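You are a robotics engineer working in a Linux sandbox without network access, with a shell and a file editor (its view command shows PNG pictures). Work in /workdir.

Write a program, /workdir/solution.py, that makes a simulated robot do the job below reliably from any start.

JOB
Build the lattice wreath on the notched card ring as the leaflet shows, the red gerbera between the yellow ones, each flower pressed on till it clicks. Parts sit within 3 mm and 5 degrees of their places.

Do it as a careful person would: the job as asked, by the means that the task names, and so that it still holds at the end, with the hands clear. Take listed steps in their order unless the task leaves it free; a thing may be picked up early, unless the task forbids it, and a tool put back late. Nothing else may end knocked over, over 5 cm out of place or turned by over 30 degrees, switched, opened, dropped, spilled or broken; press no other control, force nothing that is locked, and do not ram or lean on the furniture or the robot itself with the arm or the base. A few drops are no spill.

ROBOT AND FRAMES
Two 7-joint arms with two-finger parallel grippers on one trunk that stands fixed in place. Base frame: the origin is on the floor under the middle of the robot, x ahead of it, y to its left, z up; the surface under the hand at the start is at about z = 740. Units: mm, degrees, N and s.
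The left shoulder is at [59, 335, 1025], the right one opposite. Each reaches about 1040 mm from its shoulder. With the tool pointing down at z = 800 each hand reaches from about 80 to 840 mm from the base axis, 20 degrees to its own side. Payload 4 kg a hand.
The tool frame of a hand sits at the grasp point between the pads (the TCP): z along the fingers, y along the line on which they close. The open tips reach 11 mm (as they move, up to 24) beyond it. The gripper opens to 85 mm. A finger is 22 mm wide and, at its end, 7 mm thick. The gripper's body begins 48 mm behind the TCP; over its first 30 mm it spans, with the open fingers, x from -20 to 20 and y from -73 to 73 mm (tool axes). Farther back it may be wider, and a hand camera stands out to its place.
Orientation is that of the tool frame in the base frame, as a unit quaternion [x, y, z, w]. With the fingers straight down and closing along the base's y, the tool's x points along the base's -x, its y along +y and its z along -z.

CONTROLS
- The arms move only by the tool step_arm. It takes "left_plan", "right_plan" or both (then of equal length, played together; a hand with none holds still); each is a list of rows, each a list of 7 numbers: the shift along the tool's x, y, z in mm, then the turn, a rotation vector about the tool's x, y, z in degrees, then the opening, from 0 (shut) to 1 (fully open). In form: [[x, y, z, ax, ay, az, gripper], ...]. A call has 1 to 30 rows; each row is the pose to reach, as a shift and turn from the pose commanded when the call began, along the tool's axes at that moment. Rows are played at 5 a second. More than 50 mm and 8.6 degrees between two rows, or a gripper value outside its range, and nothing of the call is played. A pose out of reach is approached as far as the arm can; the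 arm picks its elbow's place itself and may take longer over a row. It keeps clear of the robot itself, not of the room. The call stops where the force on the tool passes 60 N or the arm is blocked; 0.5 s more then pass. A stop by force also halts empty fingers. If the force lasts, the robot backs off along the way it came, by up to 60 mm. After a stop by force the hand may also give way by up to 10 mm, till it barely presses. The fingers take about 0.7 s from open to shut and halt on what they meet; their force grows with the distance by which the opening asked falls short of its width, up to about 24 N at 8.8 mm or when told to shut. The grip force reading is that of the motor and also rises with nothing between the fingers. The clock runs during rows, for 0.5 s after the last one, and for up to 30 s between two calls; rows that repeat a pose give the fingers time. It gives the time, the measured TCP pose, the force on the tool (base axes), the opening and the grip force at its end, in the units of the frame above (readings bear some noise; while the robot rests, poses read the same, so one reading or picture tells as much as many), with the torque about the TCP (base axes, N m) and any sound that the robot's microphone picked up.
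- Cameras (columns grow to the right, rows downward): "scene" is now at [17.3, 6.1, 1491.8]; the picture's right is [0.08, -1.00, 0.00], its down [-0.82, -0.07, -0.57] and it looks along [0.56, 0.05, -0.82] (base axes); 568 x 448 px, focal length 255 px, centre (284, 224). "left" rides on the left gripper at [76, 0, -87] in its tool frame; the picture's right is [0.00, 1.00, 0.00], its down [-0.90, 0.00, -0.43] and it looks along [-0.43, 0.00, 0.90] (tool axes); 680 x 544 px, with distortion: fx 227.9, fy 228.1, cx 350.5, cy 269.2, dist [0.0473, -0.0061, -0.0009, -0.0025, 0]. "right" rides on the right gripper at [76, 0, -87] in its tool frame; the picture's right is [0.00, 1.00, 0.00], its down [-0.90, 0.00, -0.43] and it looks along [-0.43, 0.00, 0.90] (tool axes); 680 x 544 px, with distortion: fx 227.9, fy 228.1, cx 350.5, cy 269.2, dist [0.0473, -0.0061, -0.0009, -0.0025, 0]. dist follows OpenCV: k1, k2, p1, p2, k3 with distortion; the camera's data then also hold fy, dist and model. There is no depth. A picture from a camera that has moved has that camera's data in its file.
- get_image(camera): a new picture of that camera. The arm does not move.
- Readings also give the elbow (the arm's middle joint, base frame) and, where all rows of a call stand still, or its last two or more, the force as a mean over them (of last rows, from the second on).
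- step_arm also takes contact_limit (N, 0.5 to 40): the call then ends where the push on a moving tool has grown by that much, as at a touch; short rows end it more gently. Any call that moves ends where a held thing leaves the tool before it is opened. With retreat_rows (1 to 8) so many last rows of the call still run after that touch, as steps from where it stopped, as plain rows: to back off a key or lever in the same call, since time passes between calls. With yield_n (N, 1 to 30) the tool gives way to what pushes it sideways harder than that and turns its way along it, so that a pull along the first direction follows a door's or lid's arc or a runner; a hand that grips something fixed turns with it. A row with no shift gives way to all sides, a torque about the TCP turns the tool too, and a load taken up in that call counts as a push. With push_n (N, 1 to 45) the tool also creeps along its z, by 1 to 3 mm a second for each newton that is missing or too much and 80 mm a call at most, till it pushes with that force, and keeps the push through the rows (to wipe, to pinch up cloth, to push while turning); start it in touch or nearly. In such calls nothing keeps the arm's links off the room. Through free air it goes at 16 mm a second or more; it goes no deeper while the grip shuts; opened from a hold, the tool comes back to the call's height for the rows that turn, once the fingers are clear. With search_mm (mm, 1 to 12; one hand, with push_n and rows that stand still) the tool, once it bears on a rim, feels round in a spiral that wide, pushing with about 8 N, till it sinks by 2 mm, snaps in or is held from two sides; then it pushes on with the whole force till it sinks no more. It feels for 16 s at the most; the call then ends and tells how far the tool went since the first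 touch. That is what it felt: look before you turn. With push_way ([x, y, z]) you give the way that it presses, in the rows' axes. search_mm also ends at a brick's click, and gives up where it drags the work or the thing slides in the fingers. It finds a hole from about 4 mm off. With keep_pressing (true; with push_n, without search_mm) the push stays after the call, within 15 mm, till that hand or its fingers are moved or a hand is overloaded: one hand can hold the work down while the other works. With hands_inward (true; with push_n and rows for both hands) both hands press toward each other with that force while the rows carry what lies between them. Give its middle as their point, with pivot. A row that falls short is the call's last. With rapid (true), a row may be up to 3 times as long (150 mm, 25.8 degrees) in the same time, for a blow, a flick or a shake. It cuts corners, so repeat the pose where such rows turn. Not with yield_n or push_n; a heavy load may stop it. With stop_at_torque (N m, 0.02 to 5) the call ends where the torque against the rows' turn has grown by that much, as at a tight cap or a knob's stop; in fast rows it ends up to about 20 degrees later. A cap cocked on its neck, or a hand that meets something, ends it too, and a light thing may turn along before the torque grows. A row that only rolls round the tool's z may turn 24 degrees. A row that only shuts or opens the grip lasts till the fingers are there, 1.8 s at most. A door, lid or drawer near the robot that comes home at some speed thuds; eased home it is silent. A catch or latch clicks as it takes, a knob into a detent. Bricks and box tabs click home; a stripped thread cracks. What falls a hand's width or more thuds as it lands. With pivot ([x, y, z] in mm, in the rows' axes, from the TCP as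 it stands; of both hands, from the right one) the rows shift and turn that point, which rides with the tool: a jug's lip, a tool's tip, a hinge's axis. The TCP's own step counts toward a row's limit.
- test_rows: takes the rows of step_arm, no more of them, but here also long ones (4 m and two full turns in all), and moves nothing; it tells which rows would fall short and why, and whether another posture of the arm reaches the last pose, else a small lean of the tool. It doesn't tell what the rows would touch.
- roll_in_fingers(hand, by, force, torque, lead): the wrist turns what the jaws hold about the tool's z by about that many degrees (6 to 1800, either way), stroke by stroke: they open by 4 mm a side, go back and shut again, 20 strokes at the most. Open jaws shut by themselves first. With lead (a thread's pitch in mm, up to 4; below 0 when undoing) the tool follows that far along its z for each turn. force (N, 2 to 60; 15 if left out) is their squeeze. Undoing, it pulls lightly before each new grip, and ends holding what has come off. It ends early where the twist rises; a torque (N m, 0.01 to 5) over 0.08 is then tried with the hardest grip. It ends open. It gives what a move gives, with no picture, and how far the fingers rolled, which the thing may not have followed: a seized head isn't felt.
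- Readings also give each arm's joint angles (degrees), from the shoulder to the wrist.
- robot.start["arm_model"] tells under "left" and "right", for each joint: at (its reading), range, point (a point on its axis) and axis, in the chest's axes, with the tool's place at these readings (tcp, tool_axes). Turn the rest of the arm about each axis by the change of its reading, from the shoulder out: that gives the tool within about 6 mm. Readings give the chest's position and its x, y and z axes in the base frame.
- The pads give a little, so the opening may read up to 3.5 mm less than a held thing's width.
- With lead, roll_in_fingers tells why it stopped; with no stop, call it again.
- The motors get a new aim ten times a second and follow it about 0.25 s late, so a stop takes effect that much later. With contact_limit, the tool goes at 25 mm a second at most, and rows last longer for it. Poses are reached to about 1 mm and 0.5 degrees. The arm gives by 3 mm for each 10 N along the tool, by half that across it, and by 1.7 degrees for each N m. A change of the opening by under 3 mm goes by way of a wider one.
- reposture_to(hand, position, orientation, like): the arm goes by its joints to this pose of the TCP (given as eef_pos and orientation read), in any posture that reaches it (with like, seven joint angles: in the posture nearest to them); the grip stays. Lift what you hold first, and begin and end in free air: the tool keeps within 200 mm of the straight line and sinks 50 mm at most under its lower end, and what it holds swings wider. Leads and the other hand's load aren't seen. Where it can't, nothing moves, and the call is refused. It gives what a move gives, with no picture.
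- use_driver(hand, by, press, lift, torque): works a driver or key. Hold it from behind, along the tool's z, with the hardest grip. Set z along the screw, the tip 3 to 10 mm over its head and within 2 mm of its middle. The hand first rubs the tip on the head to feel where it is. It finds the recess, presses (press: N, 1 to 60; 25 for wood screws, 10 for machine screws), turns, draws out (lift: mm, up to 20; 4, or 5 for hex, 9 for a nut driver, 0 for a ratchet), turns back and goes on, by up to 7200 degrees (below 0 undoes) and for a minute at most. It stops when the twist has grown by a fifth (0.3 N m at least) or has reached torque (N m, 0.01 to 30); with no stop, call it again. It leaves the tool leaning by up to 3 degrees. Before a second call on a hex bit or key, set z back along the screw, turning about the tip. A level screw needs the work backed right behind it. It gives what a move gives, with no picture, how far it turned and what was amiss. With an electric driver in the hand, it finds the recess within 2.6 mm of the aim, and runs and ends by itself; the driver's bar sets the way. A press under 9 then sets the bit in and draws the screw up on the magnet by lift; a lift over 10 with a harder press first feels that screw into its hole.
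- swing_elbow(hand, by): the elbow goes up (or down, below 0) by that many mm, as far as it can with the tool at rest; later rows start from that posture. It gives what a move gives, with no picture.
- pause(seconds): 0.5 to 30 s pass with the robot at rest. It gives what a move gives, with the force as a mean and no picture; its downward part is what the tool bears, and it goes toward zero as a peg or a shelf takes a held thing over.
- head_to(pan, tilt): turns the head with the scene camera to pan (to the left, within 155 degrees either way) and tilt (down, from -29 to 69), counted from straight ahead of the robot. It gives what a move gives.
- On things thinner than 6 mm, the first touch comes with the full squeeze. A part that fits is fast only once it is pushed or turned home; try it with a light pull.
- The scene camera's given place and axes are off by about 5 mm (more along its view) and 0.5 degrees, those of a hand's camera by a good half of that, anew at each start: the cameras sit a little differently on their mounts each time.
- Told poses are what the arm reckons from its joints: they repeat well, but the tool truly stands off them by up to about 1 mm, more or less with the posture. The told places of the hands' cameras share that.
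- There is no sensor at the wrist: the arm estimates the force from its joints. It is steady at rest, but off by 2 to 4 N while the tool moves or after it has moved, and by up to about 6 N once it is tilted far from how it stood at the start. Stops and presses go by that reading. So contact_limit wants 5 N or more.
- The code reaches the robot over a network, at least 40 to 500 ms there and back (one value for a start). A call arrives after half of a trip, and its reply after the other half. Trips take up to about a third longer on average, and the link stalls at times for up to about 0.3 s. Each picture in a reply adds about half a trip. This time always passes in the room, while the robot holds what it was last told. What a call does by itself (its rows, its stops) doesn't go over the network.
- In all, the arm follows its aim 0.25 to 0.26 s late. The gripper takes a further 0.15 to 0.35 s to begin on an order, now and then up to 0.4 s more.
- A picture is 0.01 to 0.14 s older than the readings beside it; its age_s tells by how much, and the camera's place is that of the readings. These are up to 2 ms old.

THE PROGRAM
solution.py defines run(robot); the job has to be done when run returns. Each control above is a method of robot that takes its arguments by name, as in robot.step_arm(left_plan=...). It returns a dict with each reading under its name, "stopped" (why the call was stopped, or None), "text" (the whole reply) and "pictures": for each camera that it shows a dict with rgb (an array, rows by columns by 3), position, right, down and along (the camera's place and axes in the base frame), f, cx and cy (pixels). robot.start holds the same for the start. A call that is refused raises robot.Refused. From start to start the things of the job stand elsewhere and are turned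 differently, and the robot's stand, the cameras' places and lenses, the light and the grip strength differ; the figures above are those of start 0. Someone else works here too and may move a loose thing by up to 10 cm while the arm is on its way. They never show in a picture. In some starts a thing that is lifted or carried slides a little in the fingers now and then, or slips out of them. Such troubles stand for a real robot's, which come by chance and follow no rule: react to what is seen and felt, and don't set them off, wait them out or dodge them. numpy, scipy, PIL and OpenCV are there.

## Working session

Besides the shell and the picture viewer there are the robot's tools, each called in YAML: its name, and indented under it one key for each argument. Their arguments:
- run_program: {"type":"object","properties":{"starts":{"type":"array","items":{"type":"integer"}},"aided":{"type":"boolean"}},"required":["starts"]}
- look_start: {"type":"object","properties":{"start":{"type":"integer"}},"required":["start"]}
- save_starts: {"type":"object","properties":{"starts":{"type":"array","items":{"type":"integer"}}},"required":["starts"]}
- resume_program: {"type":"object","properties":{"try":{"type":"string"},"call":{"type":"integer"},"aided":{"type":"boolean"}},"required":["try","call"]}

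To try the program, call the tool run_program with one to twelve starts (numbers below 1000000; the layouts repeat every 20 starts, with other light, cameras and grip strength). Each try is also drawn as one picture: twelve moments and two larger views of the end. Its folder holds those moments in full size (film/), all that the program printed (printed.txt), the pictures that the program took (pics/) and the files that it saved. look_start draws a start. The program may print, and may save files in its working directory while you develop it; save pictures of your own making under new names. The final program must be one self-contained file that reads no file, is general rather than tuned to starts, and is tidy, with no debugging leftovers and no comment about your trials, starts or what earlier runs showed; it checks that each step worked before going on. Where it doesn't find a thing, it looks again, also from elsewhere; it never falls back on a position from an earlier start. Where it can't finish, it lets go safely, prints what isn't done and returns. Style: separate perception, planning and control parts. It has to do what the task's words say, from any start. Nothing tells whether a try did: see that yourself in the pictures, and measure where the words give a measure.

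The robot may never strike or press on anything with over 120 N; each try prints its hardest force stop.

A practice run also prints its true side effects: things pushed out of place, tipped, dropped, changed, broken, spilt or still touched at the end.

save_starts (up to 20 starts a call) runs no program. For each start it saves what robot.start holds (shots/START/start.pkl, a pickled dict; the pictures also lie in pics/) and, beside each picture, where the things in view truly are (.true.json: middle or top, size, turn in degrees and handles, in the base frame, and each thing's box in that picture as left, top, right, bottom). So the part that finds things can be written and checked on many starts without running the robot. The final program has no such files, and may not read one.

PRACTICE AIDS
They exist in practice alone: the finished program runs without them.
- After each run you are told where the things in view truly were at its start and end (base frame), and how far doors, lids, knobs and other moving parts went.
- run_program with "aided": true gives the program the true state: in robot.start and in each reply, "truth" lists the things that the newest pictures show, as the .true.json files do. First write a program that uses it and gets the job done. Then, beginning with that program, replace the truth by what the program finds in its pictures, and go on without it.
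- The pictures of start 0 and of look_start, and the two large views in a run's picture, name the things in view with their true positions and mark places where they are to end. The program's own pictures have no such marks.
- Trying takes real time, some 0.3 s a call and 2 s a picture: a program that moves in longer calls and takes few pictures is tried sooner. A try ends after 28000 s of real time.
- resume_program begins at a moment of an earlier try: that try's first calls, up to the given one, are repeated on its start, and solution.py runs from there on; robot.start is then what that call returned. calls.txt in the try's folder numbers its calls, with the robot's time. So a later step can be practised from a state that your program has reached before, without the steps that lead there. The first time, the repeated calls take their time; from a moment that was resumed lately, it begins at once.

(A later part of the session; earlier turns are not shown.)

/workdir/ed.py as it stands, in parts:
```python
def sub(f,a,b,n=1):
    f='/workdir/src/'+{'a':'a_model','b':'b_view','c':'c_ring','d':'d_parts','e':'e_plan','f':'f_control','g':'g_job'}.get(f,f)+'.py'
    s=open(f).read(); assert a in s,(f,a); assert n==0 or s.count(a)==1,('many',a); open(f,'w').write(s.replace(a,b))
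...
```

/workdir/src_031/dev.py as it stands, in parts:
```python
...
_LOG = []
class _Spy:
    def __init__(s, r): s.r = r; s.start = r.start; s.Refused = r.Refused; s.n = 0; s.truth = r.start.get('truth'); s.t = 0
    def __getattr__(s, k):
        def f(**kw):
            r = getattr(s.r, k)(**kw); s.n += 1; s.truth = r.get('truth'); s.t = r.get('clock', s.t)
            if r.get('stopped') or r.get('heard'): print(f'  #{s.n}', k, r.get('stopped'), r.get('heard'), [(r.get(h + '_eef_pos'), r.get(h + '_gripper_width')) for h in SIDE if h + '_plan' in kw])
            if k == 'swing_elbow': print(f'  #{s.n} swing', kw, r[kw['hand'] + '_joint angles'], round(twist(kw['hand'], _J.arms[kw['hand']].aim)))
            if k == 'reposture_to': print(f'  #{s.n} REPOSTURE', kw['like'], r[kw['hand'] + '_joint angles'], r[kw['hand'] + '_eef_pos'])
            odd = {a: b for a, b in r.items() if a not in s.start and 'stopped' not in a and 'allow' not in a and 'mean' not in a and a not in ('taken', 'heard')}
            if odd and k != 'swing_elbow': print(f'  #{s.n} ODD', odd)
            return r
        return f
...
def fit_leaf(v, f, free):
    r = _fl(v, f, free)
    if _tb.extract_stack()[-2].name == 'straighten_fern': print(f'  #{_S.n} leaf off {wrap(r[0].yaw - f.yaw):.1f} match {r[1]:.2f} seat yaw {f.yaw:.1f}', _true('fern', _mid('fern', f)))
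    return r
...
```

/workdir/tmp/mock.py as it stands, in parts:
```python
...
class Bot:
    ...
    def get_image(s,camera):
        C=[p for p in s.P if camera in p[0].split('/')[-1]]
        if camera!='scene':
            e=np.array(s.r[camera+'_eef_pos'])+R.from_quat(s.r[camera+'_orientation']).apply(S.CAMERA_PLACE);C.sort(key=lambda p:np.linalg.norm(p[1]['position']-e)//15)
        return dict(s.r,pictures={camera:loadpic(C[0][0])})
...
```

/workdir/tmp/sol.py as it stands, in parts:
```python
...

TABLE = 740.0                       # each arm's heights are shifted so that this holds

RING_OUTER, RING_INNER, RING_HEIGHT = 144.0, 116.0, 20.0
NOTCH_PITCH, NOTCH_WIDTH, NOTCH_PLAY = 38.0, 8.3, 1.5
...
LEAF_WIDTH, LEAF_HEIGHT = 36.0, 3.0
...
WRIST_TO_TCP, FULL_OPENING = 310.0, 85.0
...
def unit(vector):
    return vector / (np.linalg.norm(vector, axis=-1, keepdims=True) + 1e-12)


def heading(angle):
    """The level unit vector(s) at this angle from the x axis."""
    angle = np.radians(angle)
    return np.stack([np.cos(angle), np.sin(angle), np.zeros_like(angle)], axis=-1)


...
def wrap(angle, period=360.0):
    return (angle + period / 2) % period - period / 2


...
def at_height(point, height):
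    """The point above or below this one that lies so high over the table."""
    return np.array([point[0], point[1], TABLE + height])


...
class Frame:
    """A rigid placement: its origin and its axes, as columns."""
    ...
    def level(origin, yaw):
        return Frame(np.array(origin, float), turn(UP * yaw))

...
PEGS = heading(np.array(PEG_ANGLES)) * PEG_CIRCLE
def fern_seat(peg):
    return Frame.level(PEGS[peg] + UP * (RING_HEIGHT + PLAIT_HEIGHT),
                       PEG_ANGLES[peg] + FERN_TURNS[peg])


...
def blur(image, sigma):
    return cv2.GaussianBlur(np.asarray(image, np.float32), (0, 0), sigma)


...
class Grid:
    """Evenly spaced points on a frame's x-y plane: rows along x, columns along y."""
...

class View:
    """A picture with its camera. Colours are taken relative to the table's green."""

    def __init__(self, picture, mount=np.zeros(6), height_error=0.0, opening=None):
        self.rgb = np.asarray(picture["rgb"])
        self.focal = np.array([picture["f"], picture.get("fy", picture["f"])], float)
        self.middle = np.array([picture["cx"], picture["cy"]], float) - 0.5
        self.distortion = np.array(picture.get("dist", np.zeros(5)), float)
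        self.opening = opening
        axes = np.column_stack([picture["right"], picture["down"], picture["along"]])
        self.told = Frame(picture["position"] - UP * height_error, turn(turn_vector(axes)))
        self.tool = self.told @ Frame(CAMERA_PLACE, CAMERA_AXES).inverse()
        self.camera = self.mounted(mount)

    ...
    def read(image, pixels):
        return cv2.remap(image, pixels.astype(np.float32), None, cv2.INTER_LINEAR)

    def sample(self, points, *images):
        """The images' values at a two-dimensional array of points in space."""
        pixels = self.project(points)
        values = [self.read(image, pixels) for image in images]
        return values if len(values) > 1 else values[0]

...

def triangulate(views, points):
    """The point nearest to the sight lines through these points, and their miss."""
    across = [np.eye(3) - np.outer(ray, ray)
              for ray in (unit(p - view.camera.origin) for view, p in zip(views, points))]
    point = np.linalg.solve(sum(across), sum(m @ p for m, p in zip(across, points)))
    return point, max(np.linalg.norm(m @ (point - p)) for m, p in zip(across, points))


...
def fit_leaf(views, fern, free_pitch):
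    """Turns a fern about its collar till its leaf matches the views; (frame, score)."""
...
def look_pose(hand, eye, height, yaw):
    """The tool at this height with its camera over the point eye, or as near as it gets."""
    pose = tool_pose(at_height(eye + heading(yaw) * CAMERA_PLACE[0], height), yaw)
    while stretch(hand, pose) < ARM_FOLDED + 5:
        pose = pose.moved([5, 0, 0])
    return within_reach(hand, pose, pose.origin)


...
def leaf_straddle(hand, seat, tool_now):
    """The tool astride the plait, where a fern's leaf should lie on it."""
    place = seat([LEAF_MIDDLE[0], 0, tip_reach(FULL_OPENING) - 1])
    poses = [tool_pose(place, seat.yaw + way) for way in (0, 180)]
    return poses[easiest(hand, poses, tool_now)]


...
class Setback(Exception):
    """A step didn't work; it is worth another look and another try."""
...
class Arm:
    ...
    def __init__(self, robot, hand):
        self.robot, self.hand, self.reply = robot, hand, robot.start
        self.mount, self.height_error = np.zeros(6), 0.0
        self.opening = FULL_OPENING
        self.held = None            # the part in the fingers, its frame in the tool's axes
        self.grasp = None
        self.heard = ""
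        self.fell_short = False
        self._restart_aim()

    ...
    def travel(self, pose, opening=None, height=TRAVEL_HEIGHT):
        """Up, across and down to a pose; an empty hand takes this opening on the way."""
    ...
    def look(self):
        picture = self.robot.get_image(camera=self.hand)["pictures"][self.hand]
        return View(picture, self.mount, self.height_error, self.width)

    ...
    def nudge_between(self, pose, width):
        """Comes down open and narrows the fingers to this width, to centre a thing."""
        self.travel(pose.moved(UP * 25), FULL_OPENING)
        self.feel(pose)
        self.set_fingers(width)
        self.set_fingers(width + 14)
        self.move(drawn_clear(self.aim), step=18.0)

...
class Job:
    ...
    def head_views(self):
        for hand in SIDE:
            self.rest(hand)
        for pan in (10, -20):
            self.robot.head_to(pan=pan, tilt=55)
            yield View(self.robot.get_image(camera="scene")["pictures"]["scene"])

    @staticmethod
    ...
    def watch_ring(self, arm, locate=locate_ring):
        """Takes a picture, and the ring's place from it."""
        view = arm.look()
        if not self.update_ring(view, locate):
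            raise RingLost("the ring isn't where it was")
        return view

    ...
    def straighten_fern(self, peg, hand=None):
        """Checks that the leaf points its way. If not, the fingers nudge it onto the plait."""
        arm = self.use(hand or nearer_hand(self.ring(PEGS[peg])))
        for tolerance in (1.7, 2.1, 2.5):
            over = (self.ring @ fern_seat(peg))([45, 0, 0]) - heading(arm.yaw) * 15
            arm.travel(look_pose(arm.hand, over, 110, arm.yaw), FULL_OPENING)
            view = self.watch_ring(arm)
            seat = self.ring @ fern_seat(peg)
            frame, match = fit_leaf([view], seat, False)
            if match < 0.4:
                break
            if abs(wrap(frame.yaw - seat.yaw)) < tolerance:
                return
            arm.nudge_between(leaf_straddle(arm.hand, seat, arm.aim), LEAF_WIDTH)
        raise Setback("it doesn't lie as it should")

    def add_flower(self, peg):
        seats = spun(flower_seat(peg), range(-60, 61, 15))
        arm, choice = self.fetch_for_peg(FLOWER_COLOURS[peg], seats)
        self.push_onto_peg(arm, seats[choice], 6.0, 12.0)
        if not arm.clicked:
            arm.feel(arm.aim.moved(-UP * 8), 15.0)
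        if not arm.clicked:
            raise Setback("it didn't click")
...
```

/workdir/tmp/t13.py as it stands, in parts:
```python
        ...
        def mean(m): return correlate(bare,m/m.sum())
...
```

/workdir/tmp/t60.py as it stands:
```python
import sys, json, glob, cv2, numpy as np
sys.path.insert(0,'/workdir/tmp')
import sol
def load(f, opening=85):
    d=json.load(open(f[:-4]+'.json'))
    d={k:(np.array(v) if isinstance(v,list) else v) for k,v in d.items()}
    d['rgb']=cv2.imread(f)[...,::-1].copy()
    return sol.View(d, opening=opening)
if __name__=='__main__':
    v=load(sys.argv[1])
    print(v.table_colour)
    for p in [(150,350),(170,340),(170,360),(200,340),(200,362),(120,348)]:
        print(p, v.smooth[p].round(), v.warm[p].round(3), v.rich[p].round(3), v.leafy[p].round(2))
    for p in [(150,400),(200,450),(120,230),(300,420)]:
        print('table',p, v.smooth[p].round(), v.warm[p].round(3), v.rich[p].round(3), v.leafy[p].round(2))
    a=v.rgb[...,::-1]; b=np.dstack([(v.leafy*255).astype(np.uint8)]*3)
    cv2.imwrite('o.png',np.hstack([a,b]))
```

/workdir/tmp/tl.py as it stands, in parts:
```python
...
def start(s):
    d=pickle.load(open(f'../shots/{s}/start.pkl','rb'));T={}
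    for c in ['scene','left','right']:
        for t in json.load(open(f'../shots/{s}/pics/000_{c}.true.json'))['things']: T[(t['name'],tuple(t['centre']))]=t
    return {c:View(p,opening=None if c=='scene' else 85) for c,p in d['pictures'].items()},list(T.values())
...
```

```bash
cd /workdir; grep -n "def look_pose" -A28 src/e_plan.py; grep -n "def leaf_straddle" -A14 src/e_plan.py; sed -n 77,119p src/g_job.py; sed -n 150,254p src/g_job.py
```

```text
150:def look_pose(hand, eye, height, yaw):
151-    """The tool at this height with its camera over the point eye, or as near as it gets."""
152-    pose = tool_pose(at_height(eye + heading(yaw) * CAMERA_PLACE[0], height), yaw)
153-    while stretch(hand, pose) < ARM_FOLDED + 5:
154-        pose = pose.moved([5, 0, 0])
155-    return within_reach(hand, pose, pose.origin)
156-
157-
158-def survey_pose(hand, place):
159-    yaw = 90.0 * SIDE[hand]
160-    return look_pose(hand, at_height(place, 0) - heading(yaw) * 40, SURVEY_HEIGHT, yaw)
161-
162-
163-def rest_pose(hand):
164-    return tool_pose(at_height([380, 500 * SIDE[hand]], SURVEY_HEIGHT), 90.0 * SIDE[hand])
165-
166-
167-def rest_posture(hand):
168-    """About the joint angles at rest, with the elbow up."""
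169-    pose = rest_pose(hand)
170-    inward = -SIDE[hand] * angle_of(pose.origin - shoulder(hand))
171-    return [float(inward), 15.0, 0.0, 100.0, 0.0, 65.0, float(180 - twist(hand, pose))]
172-
173-
174-def nearer_hand(place):
175-    return "left" if place[1] > 0 else "right"
176-
177-
178-def calibration_poses(hand, middle):
410:def leaf_straddle(hand, seat, tool_now):
411-    """The tool astride the plait, where a fern's leaf should lie on it."""
412-    place = seat([LEAF_MIDDLE[0], 0, tip_reach(FULL_OPENING) - 1])
413-    poses = [tool_pose(place, seat.yaw + way) for way in (0, 180)]
414-    return poses[easiest(hand, poses, tool_now)]
415-
416-
417-def setting_down_pose(hand, held, hold, spot, obstacles):
418-    """The tool's pose that stands the held part on this spot: as upright as the hand gets
419-    it, unless that isn't enough for it to fall the right way up."""
420-    def posed(yaw):
421-        tool = tool_pose(spot, yaw)
422-        part = tool @ held.frame
423-        if part.tilt < MOST_LEAN + 85:
424-            tool = tool.moved(0, unit(swing(part.axes[:, 2], UP)) * min(part.tilt, MOST_LEAN))
    # ----- hands -----------------------------------------------------------------------

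    def rest(self, hand):
        arm, pose = self.arms[hand], rest_pose(hand)
        if np.linalg.norm(arm.aim.origin - pose.origin) > 20:
            arm.travel(pose)

    def use(self, hand):
        """This hand's arm, with the other one out of the way."""
        for other in SIDE:
            if other != hand:
                self.rest(other)
        return self.arms[hand]

    def ready_hands(self):
        """Gets both hands empty, and both arms into a posture in which they can work."""
        for arm in self.arms.values():
            for step in (arm.put_back, arm.restore_posture, arm.put_back):
                try:
                    step()
                except (Setback, self.robot.Refused) as trouble:
                    print(f"Trouble getting the {arm.hand} hand ready: {trouble}")
                    self.astray = arm.aim.origin

    def withdraw(self):
        self.ready_hands()
        for hand in SIDE:
            try:
                self.rest(hand)
            except (Setback, self.robot.Refused) as trouble:
                print(f"Trouble taking the {hand} hand away: {trouble}")

    # ----- finding things --------------------------------------------------------------

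    def overviews(self, near):
        """Views from high over the table, beginning at the given place."""
        places = [p for p in SURVEY_PLACES if level_distance(p, near[:2]) > 60]
        places.sort(key=lambda place: level_distance(place, near[:2]))
        for place in [near] + places:
            arm = self.use(nearer_hand(place))
            arm.travel(survey_pose(arm.hand, place), FULL_OPENING)
            view = arm.look()
            if self.plait_on and level_distance(view.camera.origin, self.ring.origin) < 230:

    def is_built_in(self, part, view):
        """Whether a part that seems to lie on the table is one of the wreath's."""
        def as_seen(built):
            shown = built.frame(UP * (PETAL_HEIGHT if built.family == "flower" else 0))
            lowered = seen_at(view, shown, shown[2] - built.place[2] + part.place[2] - TABLE)
            return Part(built.kind, built.frame.moved(lowered - shown), built.length)

        return any(part.is_at(as_seen(built)) for built in self.built)

    def candidates(self, kind):
        """The loose parts of a kind; looks for them if none is known or one went astray."""
        def known(*kinds):
            return [part for part in self.loose if part.kind in kinds
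                    and sum(map(part.is_at, self.tried)) < (2 if part.doubtful else 6)]

        def sure(parts):
            return [part for part in parts if not part.doubtful]

        if self.astray is None and sure(known(kind)):
            return sure(known(kind))
        usual = {"stick": 0, "fern": 2, "flower": 3}[family_of(kind)]
        near = np.array(SURVEY_PLACES[usual] if self.astray is None else self.astray[:2])
        before, astray, self.astray = list(self.loose), self.astray is not None, None
        for _ in self.overviews(near):
            parts = known(kind, family_of(kind))
            strays = [part for part in parts if astray and not any(map(part.is_at, before))
                      and level_distance(part.middle[:2], near) < 110]
            if strays or sure(parts):
                return sure(strays) or strays or sure(parts)
        if not parts:
            self.tried = []
            raise Setback("none is to be seen")
        return parts

    def choose(self, kind, seats):
        """The arm and the part for which the job is easiest; one on the wreath goes first."""
        def cost(choice):
            hand, part = choice
            from_ring = level_distance(part.place, self.ring.origin)
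            return (plan_grasp(hand, part, seats, obstacles).cost + 40 * (part.kind != kind)
                    + 0.1 * level_distance(part.place, shoulder(hand))
                    + 0.3 * from_ring - 400 * (from_ring < RING_OUTER + 15)
                    + 25 * sum(map(part.is_at, self.tried)))

        parts, obstacles = self.candidates(kind), self.obstacles
        hand, part = min(product(SIDE, parts), key=cost)
        return self.use(hand), part

    def inspect(self, arm, guess, seats):
        """Measures a part from close by. Gives it and the two views."""
        yaw = plan_grasp(arm.hand, guess, seats, self.obstacles).hold.yaw
        side, over = inspection_poses(arm.hand, guess, yaw, self.obstacles,
                                      other_side=sum(map(guess.is_at, self.tried)) % 2)
        self.loose = [part for part in self.loose if not part.is_at(guess)]
        self.tried.append(guess)
        self.astray = guess.place
        arm.travel(side, FULL_OPENING if guess.family == "stick" else 60.0)
        aside = arm.look()
        arm.move(over)
        above = arm.look()
        if self.plait_on and level_distance(guess.place, self.ring.origin) < RING_OUTER + 30:
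            self.update_ring(above)
        part = self.measure(above, aside, guess)
        if not part or self.is_built_in(part, above):
            raise Setback("it isn't where it was seen")
        return part, above, aside

    def measure(self, above, aside, guess):
        if guess.family == "stick":
            return measure_stick(above, aside, guess)
        if guess.family == "flower":
            return measure_flower(above, aside, guess)
        free_pegs = np.delete(PEGS, self.ferns, axis=0) + UP * (RING_HEIGHT + PLAIT_HEIGHT)
        return measure_fern(above, aside, guess, self.built, self.ring(free_pegs))

    def grip(self, arm, part, grasp):
        """Grips a part. A grasp that fails is noted, so that another one is tried next."""
        self.failed.append(grasp.pose)
        arm.grip(part, grasp)
        self.failed.pop()

    def watch_ring(self, arm, locate=locate_ring):
        """Takes a picture, and the ring's place from it."""
        view = arm.look()
        if not self.update_ring(view, locate):
            raise RingLost("the ring isn't where it was")
        return view

    def update_ring(self, view, locate=locate_ring):
        fit = locate(view, self.ring, self.filled)
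        if fit:
            self.ring = Frame.level(at_height(fit[0](UP * 15), 0), fit[0].yaw)
        return bool(fit)

    def find_ring_again(self):
        if not any(map(self.update_ring, self.overviews(self.ring.origin))):
            raise RingLost("the ring is nowhere to be seen")
        self.loose = []

    def on_ring(self, seats):
        return [self.ring @ seat for seat in seats]

    # ----- step 1: the ring ------------------------------------------------------------
```

```bash
cd /workdir; sed -n 303,500p src/g_job.py
```

```text
    def measure_held_stick(self, arm, seat):
        """Holds the stick back over its seat, so that its end shows against the table."""
        half = STICK_LENGTH[arm.held.kind] / 2
        waiting = arm.carrying_to((self.ring @ seat).moved(UP * 62))
        eye, end = waiting(CAMERA_PLACE), (waiting @ arm.held.frame)([half, 0, 0])
        behind = eye + (end - eye) * (eye[2] - TABLE - LAYER_HEIGHT[0]) / (eye[2] - end[2])
        along = (self.ring @ seat).axes[:, 0]
        arm.travel(waiting.moved(along * (1.5 * NOTCH_PITCH - (behind - self.ring.origin) @ along)),
                   height=90)
        view = self.watch_ring(arm)
        reach = held_stick_end(view, Part(arm.held.kind, view.tool @ arm.held.frame))
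        if reach is None:
            raise Setback("its end doesn't show")
        arm.held.frame = arm.held.frame @ Frame.level([reach - half, 0, 0], 0)

    def lay_stick(self, slot):
        seats = spun(slot.frame, (0, 180))
        arm = self.fetch_stick(slot.kind, self.on_ring(seats))
        seat = seats[arm.easiest_seat(self.on_ring(seats))]
        for _ in range(3):
            self.measure_held_stick(arm, seat)
            seated = arm.carrying_to(self.ring @ seat)
            arm.move(seated.moved(UP * 58), seated.moved(UP * 22), step=30.0)
            if arm.feel(seated.moved(UP * 1.2)) < 4:
                break
        else:
            raise Setback("it doesn't go into its notches")
        self.astray = self.ring.origin
        arm.release()
        sides = [(self.ring @ seat)([15, way * 115, 0]) for way in (-1, 1)]
        eye = min(sides, key=lambda p: level_distance(p, self.ring.origin)
                  + 0.1 * level_distance(p, shoulder(arm.hand)))
        arm.travel(look_pose(arm.hand, eye, 110, arm.yaw), 0.0, height=90)
        if not stick_is_seated(self.watch_ring(arm), self.ring, slot):
            raise Setback("it doesn't lie in its notches")
        self.filled.append(slot)

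    # ----- step 4: the plait -----------------------------------------------------------

    def inspect_plait(self, guess):
        """Measures the plait from two places. Gives the arm, the frame and the last view."""
        # The two pegs that stand apart, between which the plait is best held, are on the left.
        arm = self.use(nearer_hand(guess.origin + [0, 250, 0]))
        views = []
        for shift in (65, -65):
            arm.travel(survey_pose(arm.hand, guess.origin + [shift, 0, 0]), FULL_OPENING)
            views.append(arm.look())
        plait = measure_plait(views, spot_plait(views[-1]) or guess)
        if not plait:
            raise Setback("its eyelets don't show")
        return arm, plait, views[-1]

    def eyelet_sightings(self, arm, plait):
        """The eyelets in a new picture, in the axes of the ring as that picture shows it.

        The hand that holds the plait sees too little of the lattice to tell its cells apart.
        """
        view = self.watch_ring(arm, fit_ring if arm.held else locate_ring)
        to_ring = self.ring.inverse()
        return [(local, to_ring(view.camera.origin), to_ring(point))
                for local, point in find_eyelets(view, plait, 12)], view

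    def lower_plait(self, arm):
        """Lines the held plait up over the pegs, as both hands see it, and lays it down."""
        observer = next(other for other in self.arms.values() if other is not arm)

        def tool_at(height):
            return arm.carrying_to(self.ring.moved(UP * height))

        observer.travel(observer_pose(observer.hand, self.ring, tool_at(0)), FULL_OPENING)
        self.watch_ring(observer)
        arm.travel(tool_at(PEG_HEIGHT + 16), height=100)
        for _ in range(6):
            far, _ = self.eyelet_sightings(observer, arm.aim @ arm.held.frame)
            near, view = self.eyelet_sightings(arm, arm.aim @ arm.held.frame)
            if len(far) < 2:
                raise Setback("its eyelets don't show over the ring")
            tool = self.ring.inverse() @ view.tool
            plait, misses = fit_plait(far + near, tool @ arm.held.frame, tool([0, 0, 18]),
                                      [0.1, 0.1, 0.5, 0.3, 0.3, 0.05])
            if misses.max() > 4:
                raise Setback("the views of its eyelets don't agree")
            arm.held.frame = tool.inverse() @ plait
            if level_distance(plait(PEGS), PEGS).max() < 1.2 and plait.tilt < 1.0:
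                break
            arm.move(tool_at(PEG_HEIGHT + 12), tool_at(PEG_HEIGHT + 7), step=5.0)
        if arm.feel(tool_at(RING_HEIGHT + 1.5)) > 4:
            raise Setback("it doesn't go onto the pegs")
        arm.release()

    def lay_plait(self):
        near = SURVEY_PLACES[3] if self.astray is None else self.astray
        guess = self.search(spot_plait, self.overviews(near))
        for _ in range(3):
            self.astray = guess.origin
            arm, plait, view = self.inspect_plait(guess)
            if level_distance(plait.origin, self.ring.origin) < 20:
                self.update_ring(view)
            if np.linalg.norm(plait(PEGS) - self.ring(PEGS + UP * RING_HEIGHT), axis=1).max() < 6:
                self.plait_on = True
                return
            self.grip(arm, Part("plait", plait),
                      plan_plait_grasp(arm.hand, plait, self.ring, self.obstacles, view))
            arm.lift()
            self.lower_plait(arm)
            guess = self.ring
        raise Setback("it doesn't lie on the ring")

    # ----- steps 5 and 6: ferns and flowers --------------------------------------------

    def fetch_for_peg(self, kind, seats):
        """Picks up a fern or flower. Gives the arm and the index of the seat for it.

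        One that lies awkwardly is first stood on a bare spot of the table.
        """
        seats = self.on_ring(seats)
        for _ in range(4):
            arm, guess = self.choose(kind, seats)
            part, above, _ = self.inspect(arm, guess, seats)
            grasp = plan_grasp(arm.hand, part, seats, self.obstacles, above)
            if grasp.hold.makeshift or self.lies_awkwardly(part):
                self.set_aside(part)
                continue
            self.grip(arm, part, grasp)
            self.locate_held(arm, arm.look(), height_known=True)
            arm.lift()
            return arm, arm.easiest_seat(seats)
        raise Setback("none lies so that it can be taken")

    def on_lattice(self, part):
        return level_distance(part.ends, self.ring.origin).min() < RING_INNER

    def lies_awkwardly(self, part):
        """Only on the table does a fern show which way up it is."""
        off_table = part.kind == "fern" and part.middle[2] > TABLE + 1
        return (part.doubtful or self.on_lattice(part) or part.frame.tilt > 15
                or (off_table and len(self.tried) < TRIES))

    @staticmethod
    def locate_held(arm, view, height_known):
        centred = Frame(arm.held.place * [1, 0, 1], arm.held.frame.axes)
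        frame = measure_held(view, Part(arm.held.kind, view.tool @ centred), height_known)
        if not frame:
            raise Setback("it doesn't show between the fingers")
        arm.held.frame = view.tool.inverse() @ frame

    def push_onto_peg(self, arm, seat, depth, force):
        """Lowers the held fern or flower over its peg, to this depth under its seat."""
        def tool_at(lift, aside=0.0):
            pose = arm.carrying_to(self.ring @ seat.moved(UP * lift))
            return pose.moved(pose.axes[:, 0] * aside)

        to_top = PEG_HEIGHT - seat.origin[2]
        arm.travel(tool_at(to_top + 18))
        height_felt = False
        for aside in (0.0, 0.0, 2.5, -2.5):
            self.locate_held(arm, self.watch_ring(arm), height_felt)
            arm.move(tool_at(to_top + 13, aside), tool_at(to_top + 7, aside), step=7.0)
            short = arm.feel(tool_at(-depth, aside), force) - depth
            if arm.clicked or short < 4:
                return
            if abs(short - to_top) < 7:     # it stands on the peg, which tells how low it hangs
                arm.held.frame = arm.held.frame @ Frame.level(UP * (to_top - short), 0)
                height_felt = True
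            arm.move(arm.aim.moved(UP * (to_top + 15 - min(short, to_top))), step=8.0)
        raise Setback("it doesn't go onto its peg")

    def set_aside(self, guess):
        """Moves a fern or flower to a bare spot on the table."""
        hand = min(SIDE, key=lambda hand: plan_grasp(hand, guess, [], self.obstacles).cost)
        spots = (free_place(view, hand, guess.place, self.ring)
                 for view in self.overviews(guess.place))
        spot = next((spot for spot in spots if spot is not None), None)
        if spot is None:
            raise Setback("there is no room to put it down")
        arm = self.use(hand)
        part, above, _ = self.inspect(arm, guess, [])
        self.grip(arm, part, plan_grasp(hand, part, [], self.obstacles, above))
        if part.kind == "fern" and self.on_lattice(part):
            arm.draw_out()
        arm.lift()
        pose = setting_down_pose(hand, arm.held, arm.grasp.hold, spot, self.obstacles)
        placed = Part(part.kind, pose @ arm.held.frame)
        arm.put_down(pose, WIDE_OPENING)
        if placed.frame.tilt < 1:
            self.remember([placed])
        self.astray = None if placed.frame.tilt < 1 else spot

    def add_fern(self):
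        pegs = [peg for peg in FERN_TURNS if peg not in self.ferns]
        arm, choice = self.fetch_for_peg("fern", map(fern_seat, pegs))
        self.push_onto_peg(arm, fern_seat(pegs[choice]), -1.0, Arm.TOUCH_FORCE)
        self.astray = arm.aim.origin
        arm.release()
        self.straighten_fern(pegs[choice], arm.hand)
        self.ferns.append(pegs[choice])

    def straighten_fern(self, peg, hand=None):
```

```bash
cd /workdir; python3 - <<'E'
import sys; sys.path.insert(0,'/workdir')
from ed import *
sub('a','''TABLE = 740.0                       # each arm's heights are shifted so that this holds
''','''TABLE = 740.0                       # each arm's heights are shifted so that this holds
TABLE_TINT = np.array([-0.11, 0.0, -0.2])       # logarithms of its red, green, blue over green
''')
sub('b','''class View:
    """A picture with its camera. Colours are taken relative to the table's green."""

    def __init__(self, picture, mount=np.zeros(6), height_error=0.0, opening=None):
        self.rgb = np.asarray(picture["rgb"])
''','''def white_balance(picture):
    """The gains that undo a camera's colour cast, from a picture that shows much table.

    A cast makes colours warmer or colder; the table stays greener than floor and paper.
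    """
    logs = np.log(blur(picture["rgb"], 1.5)[::2, ::2].reshape(-1, 3) + 8)
    tints = logs - logs[:, 1:2]
    as_green = np.abs((tints - TABLE_TINT) @ [0.65, 0, 1]) < 0.13
    tints = tints[as_green & (logs[:, 1] > 4.2) & (logs.max(axis=1) < 5.55)]
    if len(tints) < 100:
        return np.ones(3)
    table = max((tints[np.abs(tints[:, 0] - red) < 0.04] for red in np.arange(-0.6, 0.25, 0.01)),
                key=len)
    return np.exp(TABLE_TINT - np.median(table, axis=0))


class View:
    """A picture with its camera. Colours are taken relative to the table's green."""

    def __init__(self, picture, gains, mount=np.zeros(6), height_error=0.0, opening=None):
        self.rgb = np.asarray(picture["rgb"]) * gains
''')
sub('f','''        return View(picture, self.mount, self.height_error, self.width)''','''        return View(picture, self.gains, self.mount, self.height_error, self.width)''')
sub('f','''        self.mount, self.height_error = np.zeros(6), 0.0
''','''        self.mount, self.height_error = np.zeros(6), 0.0
        self.gains = white_balance(robot.start["pictures"][hand])
''')
sub('g','''            yield View(self.robot.get_image(camera="scene")["pictures"]["scene"])
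''','''            picture = self.robot.get_image(camera="scene")["pictures"]["scene"]
            yield View(picture, white_balance(picture))
''')
sub('g','''        for tolerance in (1.7, 2.1, 2.5):
            over = (self.ring @ fern_seat(peg))([45, 0, 0]) - heading(arm.yaw) * 15
            arm.travel(look_pose(arm.hand, over, 110, arm.yaw), FULL_OPENING)
            view = self.watch_ring(arm)
            seat = self.ring @ fern_seat(peg)
            frame, match = fit_leaf([view], seat, False)
            if match < 0.4:
                break
            if abs(wrap(frame.yaw - seat.yaw)) < tolerance:
                return
            arm.nudge_between(leaf_straddle(arm.hand, seat, arm.aim), LEAF_WIDTH)
        raise Setback("it doesn't lie as it should")
''','''        for tolerance in (1.7, 2.1, 2.5):
            fern = self.sight_seated_fern(arm, peg)
            seat = self.ring @ fern_seat(peg)
            if abs(wrap(fern.yaw - seat.yaw)) < tolerance:
                return
            arm.nudge_between(leaf_straddle(arm.hand, seat, arm.aim), LEAF_WIDTH)
        raise Setback("it doesn't point its way")

    def sight_seated_fern(self, arm, peg):
        """The frame of the fern on this peg, seen from above it or else from over the lattice."""
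        for inward in (0, 45):
            over = self.ring(fern_seat(peg)([45, 0, 0]) - unit(PEGS[peg]) * inward)
            arm.travel(look_pose(arm.hand, over - heading(arm.yaw) * 15, 110, arm.yaw),
                       FULL_OPENING)
            view = self.watch_ring(arm)
            frame, match = fit_leaf([view], self.ring @ fern_seat(peg), False)
            if match > 0.4:
                return frame
        raise Setback("it doesn't show on its peg")
''')
E
sed -i "s/.name == 'straighten_fern'/.name == 'sight_seated_fern'/" src/dev.py; ./build.sh; python3 tmp/undefined.py tmp/sol.py; cd tmp; sed -i 's/return sol.View(d, opening=opening)/return sol.View(d, np.ones(3) if gains is None else gains, opening=opening)/; s/def load(f, opening=85)/def load(f, opening=85, gains=None)/' t60.py
cat > t63.py <<'E'
import glob, cv2, numpy as np, pickle, sol
np.set_printoptions(precision=2,linewidth=200,suppress=True)
r=pickle.load(open('t61.pkl','rb'))
worst=[]
for run in r:
    d='/'.join(run[0][0].split('/')[:-1])
    for cam in ('left','right','scene'):
        x=[e for e in run if e[1]==cam]
        used=np.median([e[2:4] for e in x],axis=0)
        fs=sorted(glob.glob(f'{d}/*_{cam}.png'))
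        for f in (fs[1:3] if cam=='scene' else fs[:1]):
            rgb=cv2.imread(f)[...,::-1].astype(float)
            g=np.log(sol.white_balance({'rgb':rgb})); t=-(sol.TABLE_TINT-g)[[0,2]]
            e=[]
            for c in (-0.25,0.25):
                cast=np.array([c,0,-0.65*c])
                e.append(np.abs(np.log(sol.white_balance({'rgb':np.clip(rgb*np.exp(cast+g),0,255)}))+cast).max())
            worst.append((np.abs(t-used).max(),max(e),f.split('/')[3],f.split('/')[-1],t,used))
worst.sort(key=lambda w:-w[0])
for w in worst[:8]: print(w)
worst.sort(key=lambda w:-w[1])
for w in worst[:8]: print(w)
E
python3 t63.py
```

```text
unused globals ['Slot', 'run']
unused methods []
long lines []
(np.float64(0.19466638565063477), np.float64(0.06822090148925783), '032_start93', '007_scene.png', array([-0.1 ,  0.22]), array([0.1, 0.3], dtype=float32))
(np.float64(0.19456815719604492), np.float64(0.06852059364318844), '032_start93', '005_scene.png', array([-0.1 ,  0.22]), array([0.1, 0.3], dtype=float32))
(np.float64(0.18963956832885742), np.float64(0.026667938232421806), '014_start21', '005_scene.png', array([-0.02,  0.28]), array([-0.2 ,  0.16], dtype=float32))
(np.float64(0.18952703475952148), np.float64(0.026441440582275377), '014_start21', '007_scene.png', array([-0.02,  0.28]), array([-0.2 ,  0.16], dtype=float32))
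(np.float64(0.049484252929687514), np.float64(0.01876626968383796), '032_start86', '000_right.png', array([-0.02,  0.29]), array([-0.07,  0.34], dtype=float32))
(np.float64(0.03075885772705081), np.float64(0.024911031723022364), '013_start10', '007_scene.png', array([0.07, 0.24]), array([0.11, 0.22], dtype=float32))
(np.float64(0.03028392791748047), np.float64(0.024721488952636678), '013_start10', '005_scene.png', array([0.07, 0.24]), array([0.11, 0.22], dtype=float32))
(np.float64(0.02620983123779301), np.float64(0.017768249511718764), '013_start11', '005_scene.png', array([0.1 , 0.21]), array([0.13, 0.19], dtype=float32))
(np.float64(0.19456815719604492), np.float64(0.06852059364318844), '032_start93', '005_scene.png', array([-0.1 ,  0.22]), array([0.1, 0.3], dtype=float32))
(np.float64(0.19466638565063477), np.float64(0.06822090148925783), '032_start93', '007_scene.png', array([-0.1 ,  0.22]), array([0.1, 0.3], dtype=float32))
(np.float64(0.18963956832885742), np.float64(0.026667938232421806), '014_start21', '005_scene.png', array([-0.02,  0.28]), array([-0.2 ,  0.16], dtype=float32))
(np.float64(0.18952703475952148), np.float64(0.026441440582275377), '014_start21', '007_scene.png', array([-0.02,  0.28]), array([-0.2 ,  0.16], dtype=float32))
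(np.float64(0.005268096923828153), np.float64(0.0254601097106934), '028_start104', '006_scene.png', array([0.08, 0.27]), array([0.08, 0.27], dtype=float32))
(np.float64(0.005765438079833957), np.float64(0.02508388519287108), '028_start104', '008_scene.png', array([0.08, 0.26]), array([0.08, 0.27], dtype=float32))
(np.float64(0.03075885772705081), np.float64(0.024911031723022364), '013_start10', '007_scene.png', array([0.07, 0.24]), array([0.11, 0.22], dtype=float32))
(np.float64(0.004361391067504883), np.float64(0.024820909500122085), '014_start31', '000_left.png', array([0.07, 0.22]), array([0.07, 0.22], dtype=float32))
```

```bash
cd /workdir; python3 - <<'E'
import sys; sys.path.insert(0,'/workdir')
from ed import *
s=open('src/b_view.py').read()
i=s.index('def white_balance'); j=s.index('class View:')
s=s[:i]+s[j:]
k=s.index('def triangulate')
s=s[:k]+'''def white_balance(picture):
    """The gains that undo a camera's colour cast, from the table in front of the robot.

    A cast makes colours warmer or colder; the table stays greener than floor and paper.
    """
    view = View(picture, np.ones(3))
    ahead = Grid(Frame.level(at_height([500, 0], 0), 0), 220, 500, 0.25)
    logs = np.log(view.sample(ahead.points, blur(view.rgb, 1.5)).reshape(-1, 3) + 8)
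    tints = logs - logs[:, 1:2]
    as_green = np.abs((tints - TABLE_TINT) @ [0.65, 0, 1]) < 0.16
    tints = tints[as_green & (logs[:, 1] > 4.2) & (logs.max(axis=1) < 5.55)]
    table = max((tints[np.abs(tints[:, 0] - red) < 0.04] for red in np.arange(-0.6, 0.25, 0.01)),
                key=len)
    return np.exp(TABLE_TINT - np.median(table, axis=0)) if len(table) > 100 else np.ones(3)


'''+s[k:]
open('src/b_view.py','w').write(s)
E
./build.sh; python3 tmp/undefined.py tmp/sol.py; cd tmp; python3 t63.py | sed 's/np.float64//g; s/array//g; s/, dtype=float32//'
```

```text
unused globals ['Slot', 'run']
unused methods []
long lines []Traceback (most recent call last):
  File "/workdir/tmp/t63.py", line 13, in <module>
    g=np.log(sol.white_balance({'rgb':rgb})); t=-(sol.TABLE_TINT-g)[[0,2]]
             ~~~~~~~~~~~~~~~~~^^^^^^^^^^^^^
  File "/workdir/tmp/sol.py", line 457, in white_balance
    view = View(picture, np.ones(3))
  File "/workdir/tmp/sol.py", line 330, in __init__
    self.focal = np.array([picture["f"], picture.get("fy", picture["f"])], float)
                           ~~~~~~~^^^^^
KeyError: 'f'
```

```bash
cd /workdir/tmp; sed -i "s/^import glob/import json, glob/; s/rgb=cv2.imread(f)/J={k:(np.array(v) if isinstance(v,list) else v) for k,v in json.load(open(f[:-4]+'.json')).items()}; rgb=cv2.imread(f)/; s/{'rgb':/{**J,'rgb':/g" t63.py; python3 t63.py | sed 's/np.float64//g; s/array//g; s/, dtype=float32//'; python3 - <<'E'
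import pickle,glob,numpy as np,sol
G=[]
for f in glob.glob('/workdir/shots/*/start.pkl'):
    d=pickle.load(open(f,'rb'))
    for c in d['pictures']: G.append(np.log(sol.white_balance(d['pictures'][c])))
G=np.array(G); print(G.mean(0),G.std(0),G.min(0),G.max(0), (np.abs(G).sum(1)==0).sum())
E
```

```text
((0.18847298622131342), (0.027370796203613296), '014_start21', '005_scene.png', ([-0.02,  0.28]), ([-0.2 ,  0.16]))
((0.18825292587280268), (0.0272883033752441), '014_start21', '007_scene.png', ([-0.02,  0.28]), ([-0.2 ,  0.16]))
((0.04961872100830085), (0.01920090675354008), '032_start86', '000_right.png', ([-0.02,  0.3 ]), ([-0.07,  0.34]))
((0.03571939468383789), (0.022045001983642648), '013_start10', '007_scene.png', ([0.07, 0.26]), ([0.11, 0.22]))
((0.035539150238037165), (0.021838054656982464), '013_start10', '005_scene.png', ([0.07, 0.26]), ([0.11, 0.22]))
((0.032820701599121066), (0.02157341003417973), '013_start10', '000_left.png', ([0.06, 0.23]), ([0.1, 0.2]))
((0.02991223335266119), (0.01925216674804689), '013_start11', '005_scene.png', ([0.1 , 0.22]), ([0.13, 0.19]))
((0.029405832290649414), (0.01931630134582521), '013_start11', '007_scene.png', ([0.1 , 0.22]), ([0.13, 0.19]))
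((0.18847298622131342), (0.027370796203613296), '014_start21', '005_scene.png', ([-0.02,  0.28]), ([-0.2 ,  0.16]))
((0.18825292587280268), (0.0272883033752441), '014_start21', '007_scene.png', ([-0.02,  0.28]), ([-0.2 ,  0.16]))
((0.003992795944213784), (0.02640472412109368), '014_start31', '000_left.png', ([0.07, 0.23]), ([0.07, 0.22]))
((0.005039453506469838), (0.02609668731689449), '028_start104', '006_scene.png', ([0.08, 0.27]), ([0.08, 0.27]))
((0.004605293273925892), (0.025534019470214803), '028_start104', '008_scene.png', ([0.08, 0.27]), ([0.08, 0.27]))
((0.003802299499511705), (0.02537928581237786), '020_start71', '005_scene.png', ([0.12, 0.18]), ([0.11, 0.19]))
((0.00457715988159188), (0.025242195129394462), '020_start71', '007_scene.png', ([0.12, 0.18]), ([0.11, 0.19]))
((0.0036201477050780972), (0.025228843688964886), '030_start133', '006_scene.png', ([0.11, 0.23]), ([0.11, 0.23]))
[ 0.00712702  0.         -0.00016426] [0.0333238  0.         0.03089498] [-0.10591827  0.         -0.12210412] [0.20705856 0.         0.06926565] 0
```

```bash
cd /workdir/tmp; cat > t64.py <<'E'
import glob, cv2, numpy as np, pickle, sol
r=pickle.load(open('t61.pkl','rb'))
rows=[]
for run in r:
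    d='/'.join(run[0][0].split('/')[:-1])
    for cam in ('left','right'):
        f=sorted(glob.glob(f'{d}/*_{cam}.png'))[0]
        g=cv2.imread(f)[...,1].astype(np.float32)
        b=sol.blur(g,2); gr=np.hypot(*np.gradient(b))
        flat=(sol.blur(gr,3)<0.7)&(b>80)&(b<230)
        noise=np.std((g-b)[flat])
        g1=np.hypot(*np.gradient(sol.blur(g,0.5))); 
        e=gr>np.percentile(gr,99.7)
        rows.append((noise,np.median(g1[e]/gr[e]),np.median(b[flat]),f.split('/')[3],cam))
for k in range(3):
    rows.sort(key=lambda r:r[k]); print(np.round(np.percentile([r[k] for r in rows],[0,1,5,25,50,75,95,99,100]),2), rows[0][3:], rows[-1][3:])
E
python3 t64.py
```

```text
[0.71 0.74 0.78 0.96 1.23 1.7  2.32 2.43 2.47] ('010_start14', 'left') ('013_start17', 'right')
[1.67 1.71 1.79 2.03 2.18 2.33 2.55 2.59 2.61] ('030_start129', 'right') ('030_start135', 'right')
[109.97 119.25 133.85 147.45 160.58 174.53 194.71 203.31 210.09] ('029_start118', 'right') ('015_start42', 'right')
```

```bash
cd /workdir; python3 - <<'E'
s=open('src/dev.py').read()
s=s.replace("""class _Spy:
    def __init__(s, r): s.r = r;""","""_G = {}
def _cast(r):
    if not globals().get('_CAST'): return
    for c, p in (r.get('pictures') or {}).items():
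        if c not in _G:
            w, t, e = _rng.choice([-0.2, 0.2]), _rng.choice([-0.06, 0, 0.06]), _rng.choice([-0.3, 0, 0.1])
            _G[c] = np.exp(np.array([w - t / 2, 0, -0.65 * w - t]) + e); print('  CAST', c, w, t, e)
        p['rgb'] = np.clip(p['rgb'] * _G[c], 0, 255).astype(np.uint8)
class _Spy:
    def __init__(s, r): _cast(r.start); s.r = r;""")
s=s.replace("r = getattr(s.r, k)(**kw); s.n += 1;","r = getattr(s.r, k)(**kw); _cast(r); s.n += 1;")
open('src/dev.py','w').write(s)
E
./build.sh dev "_CAST = 1"
```

```text
(no output)
```

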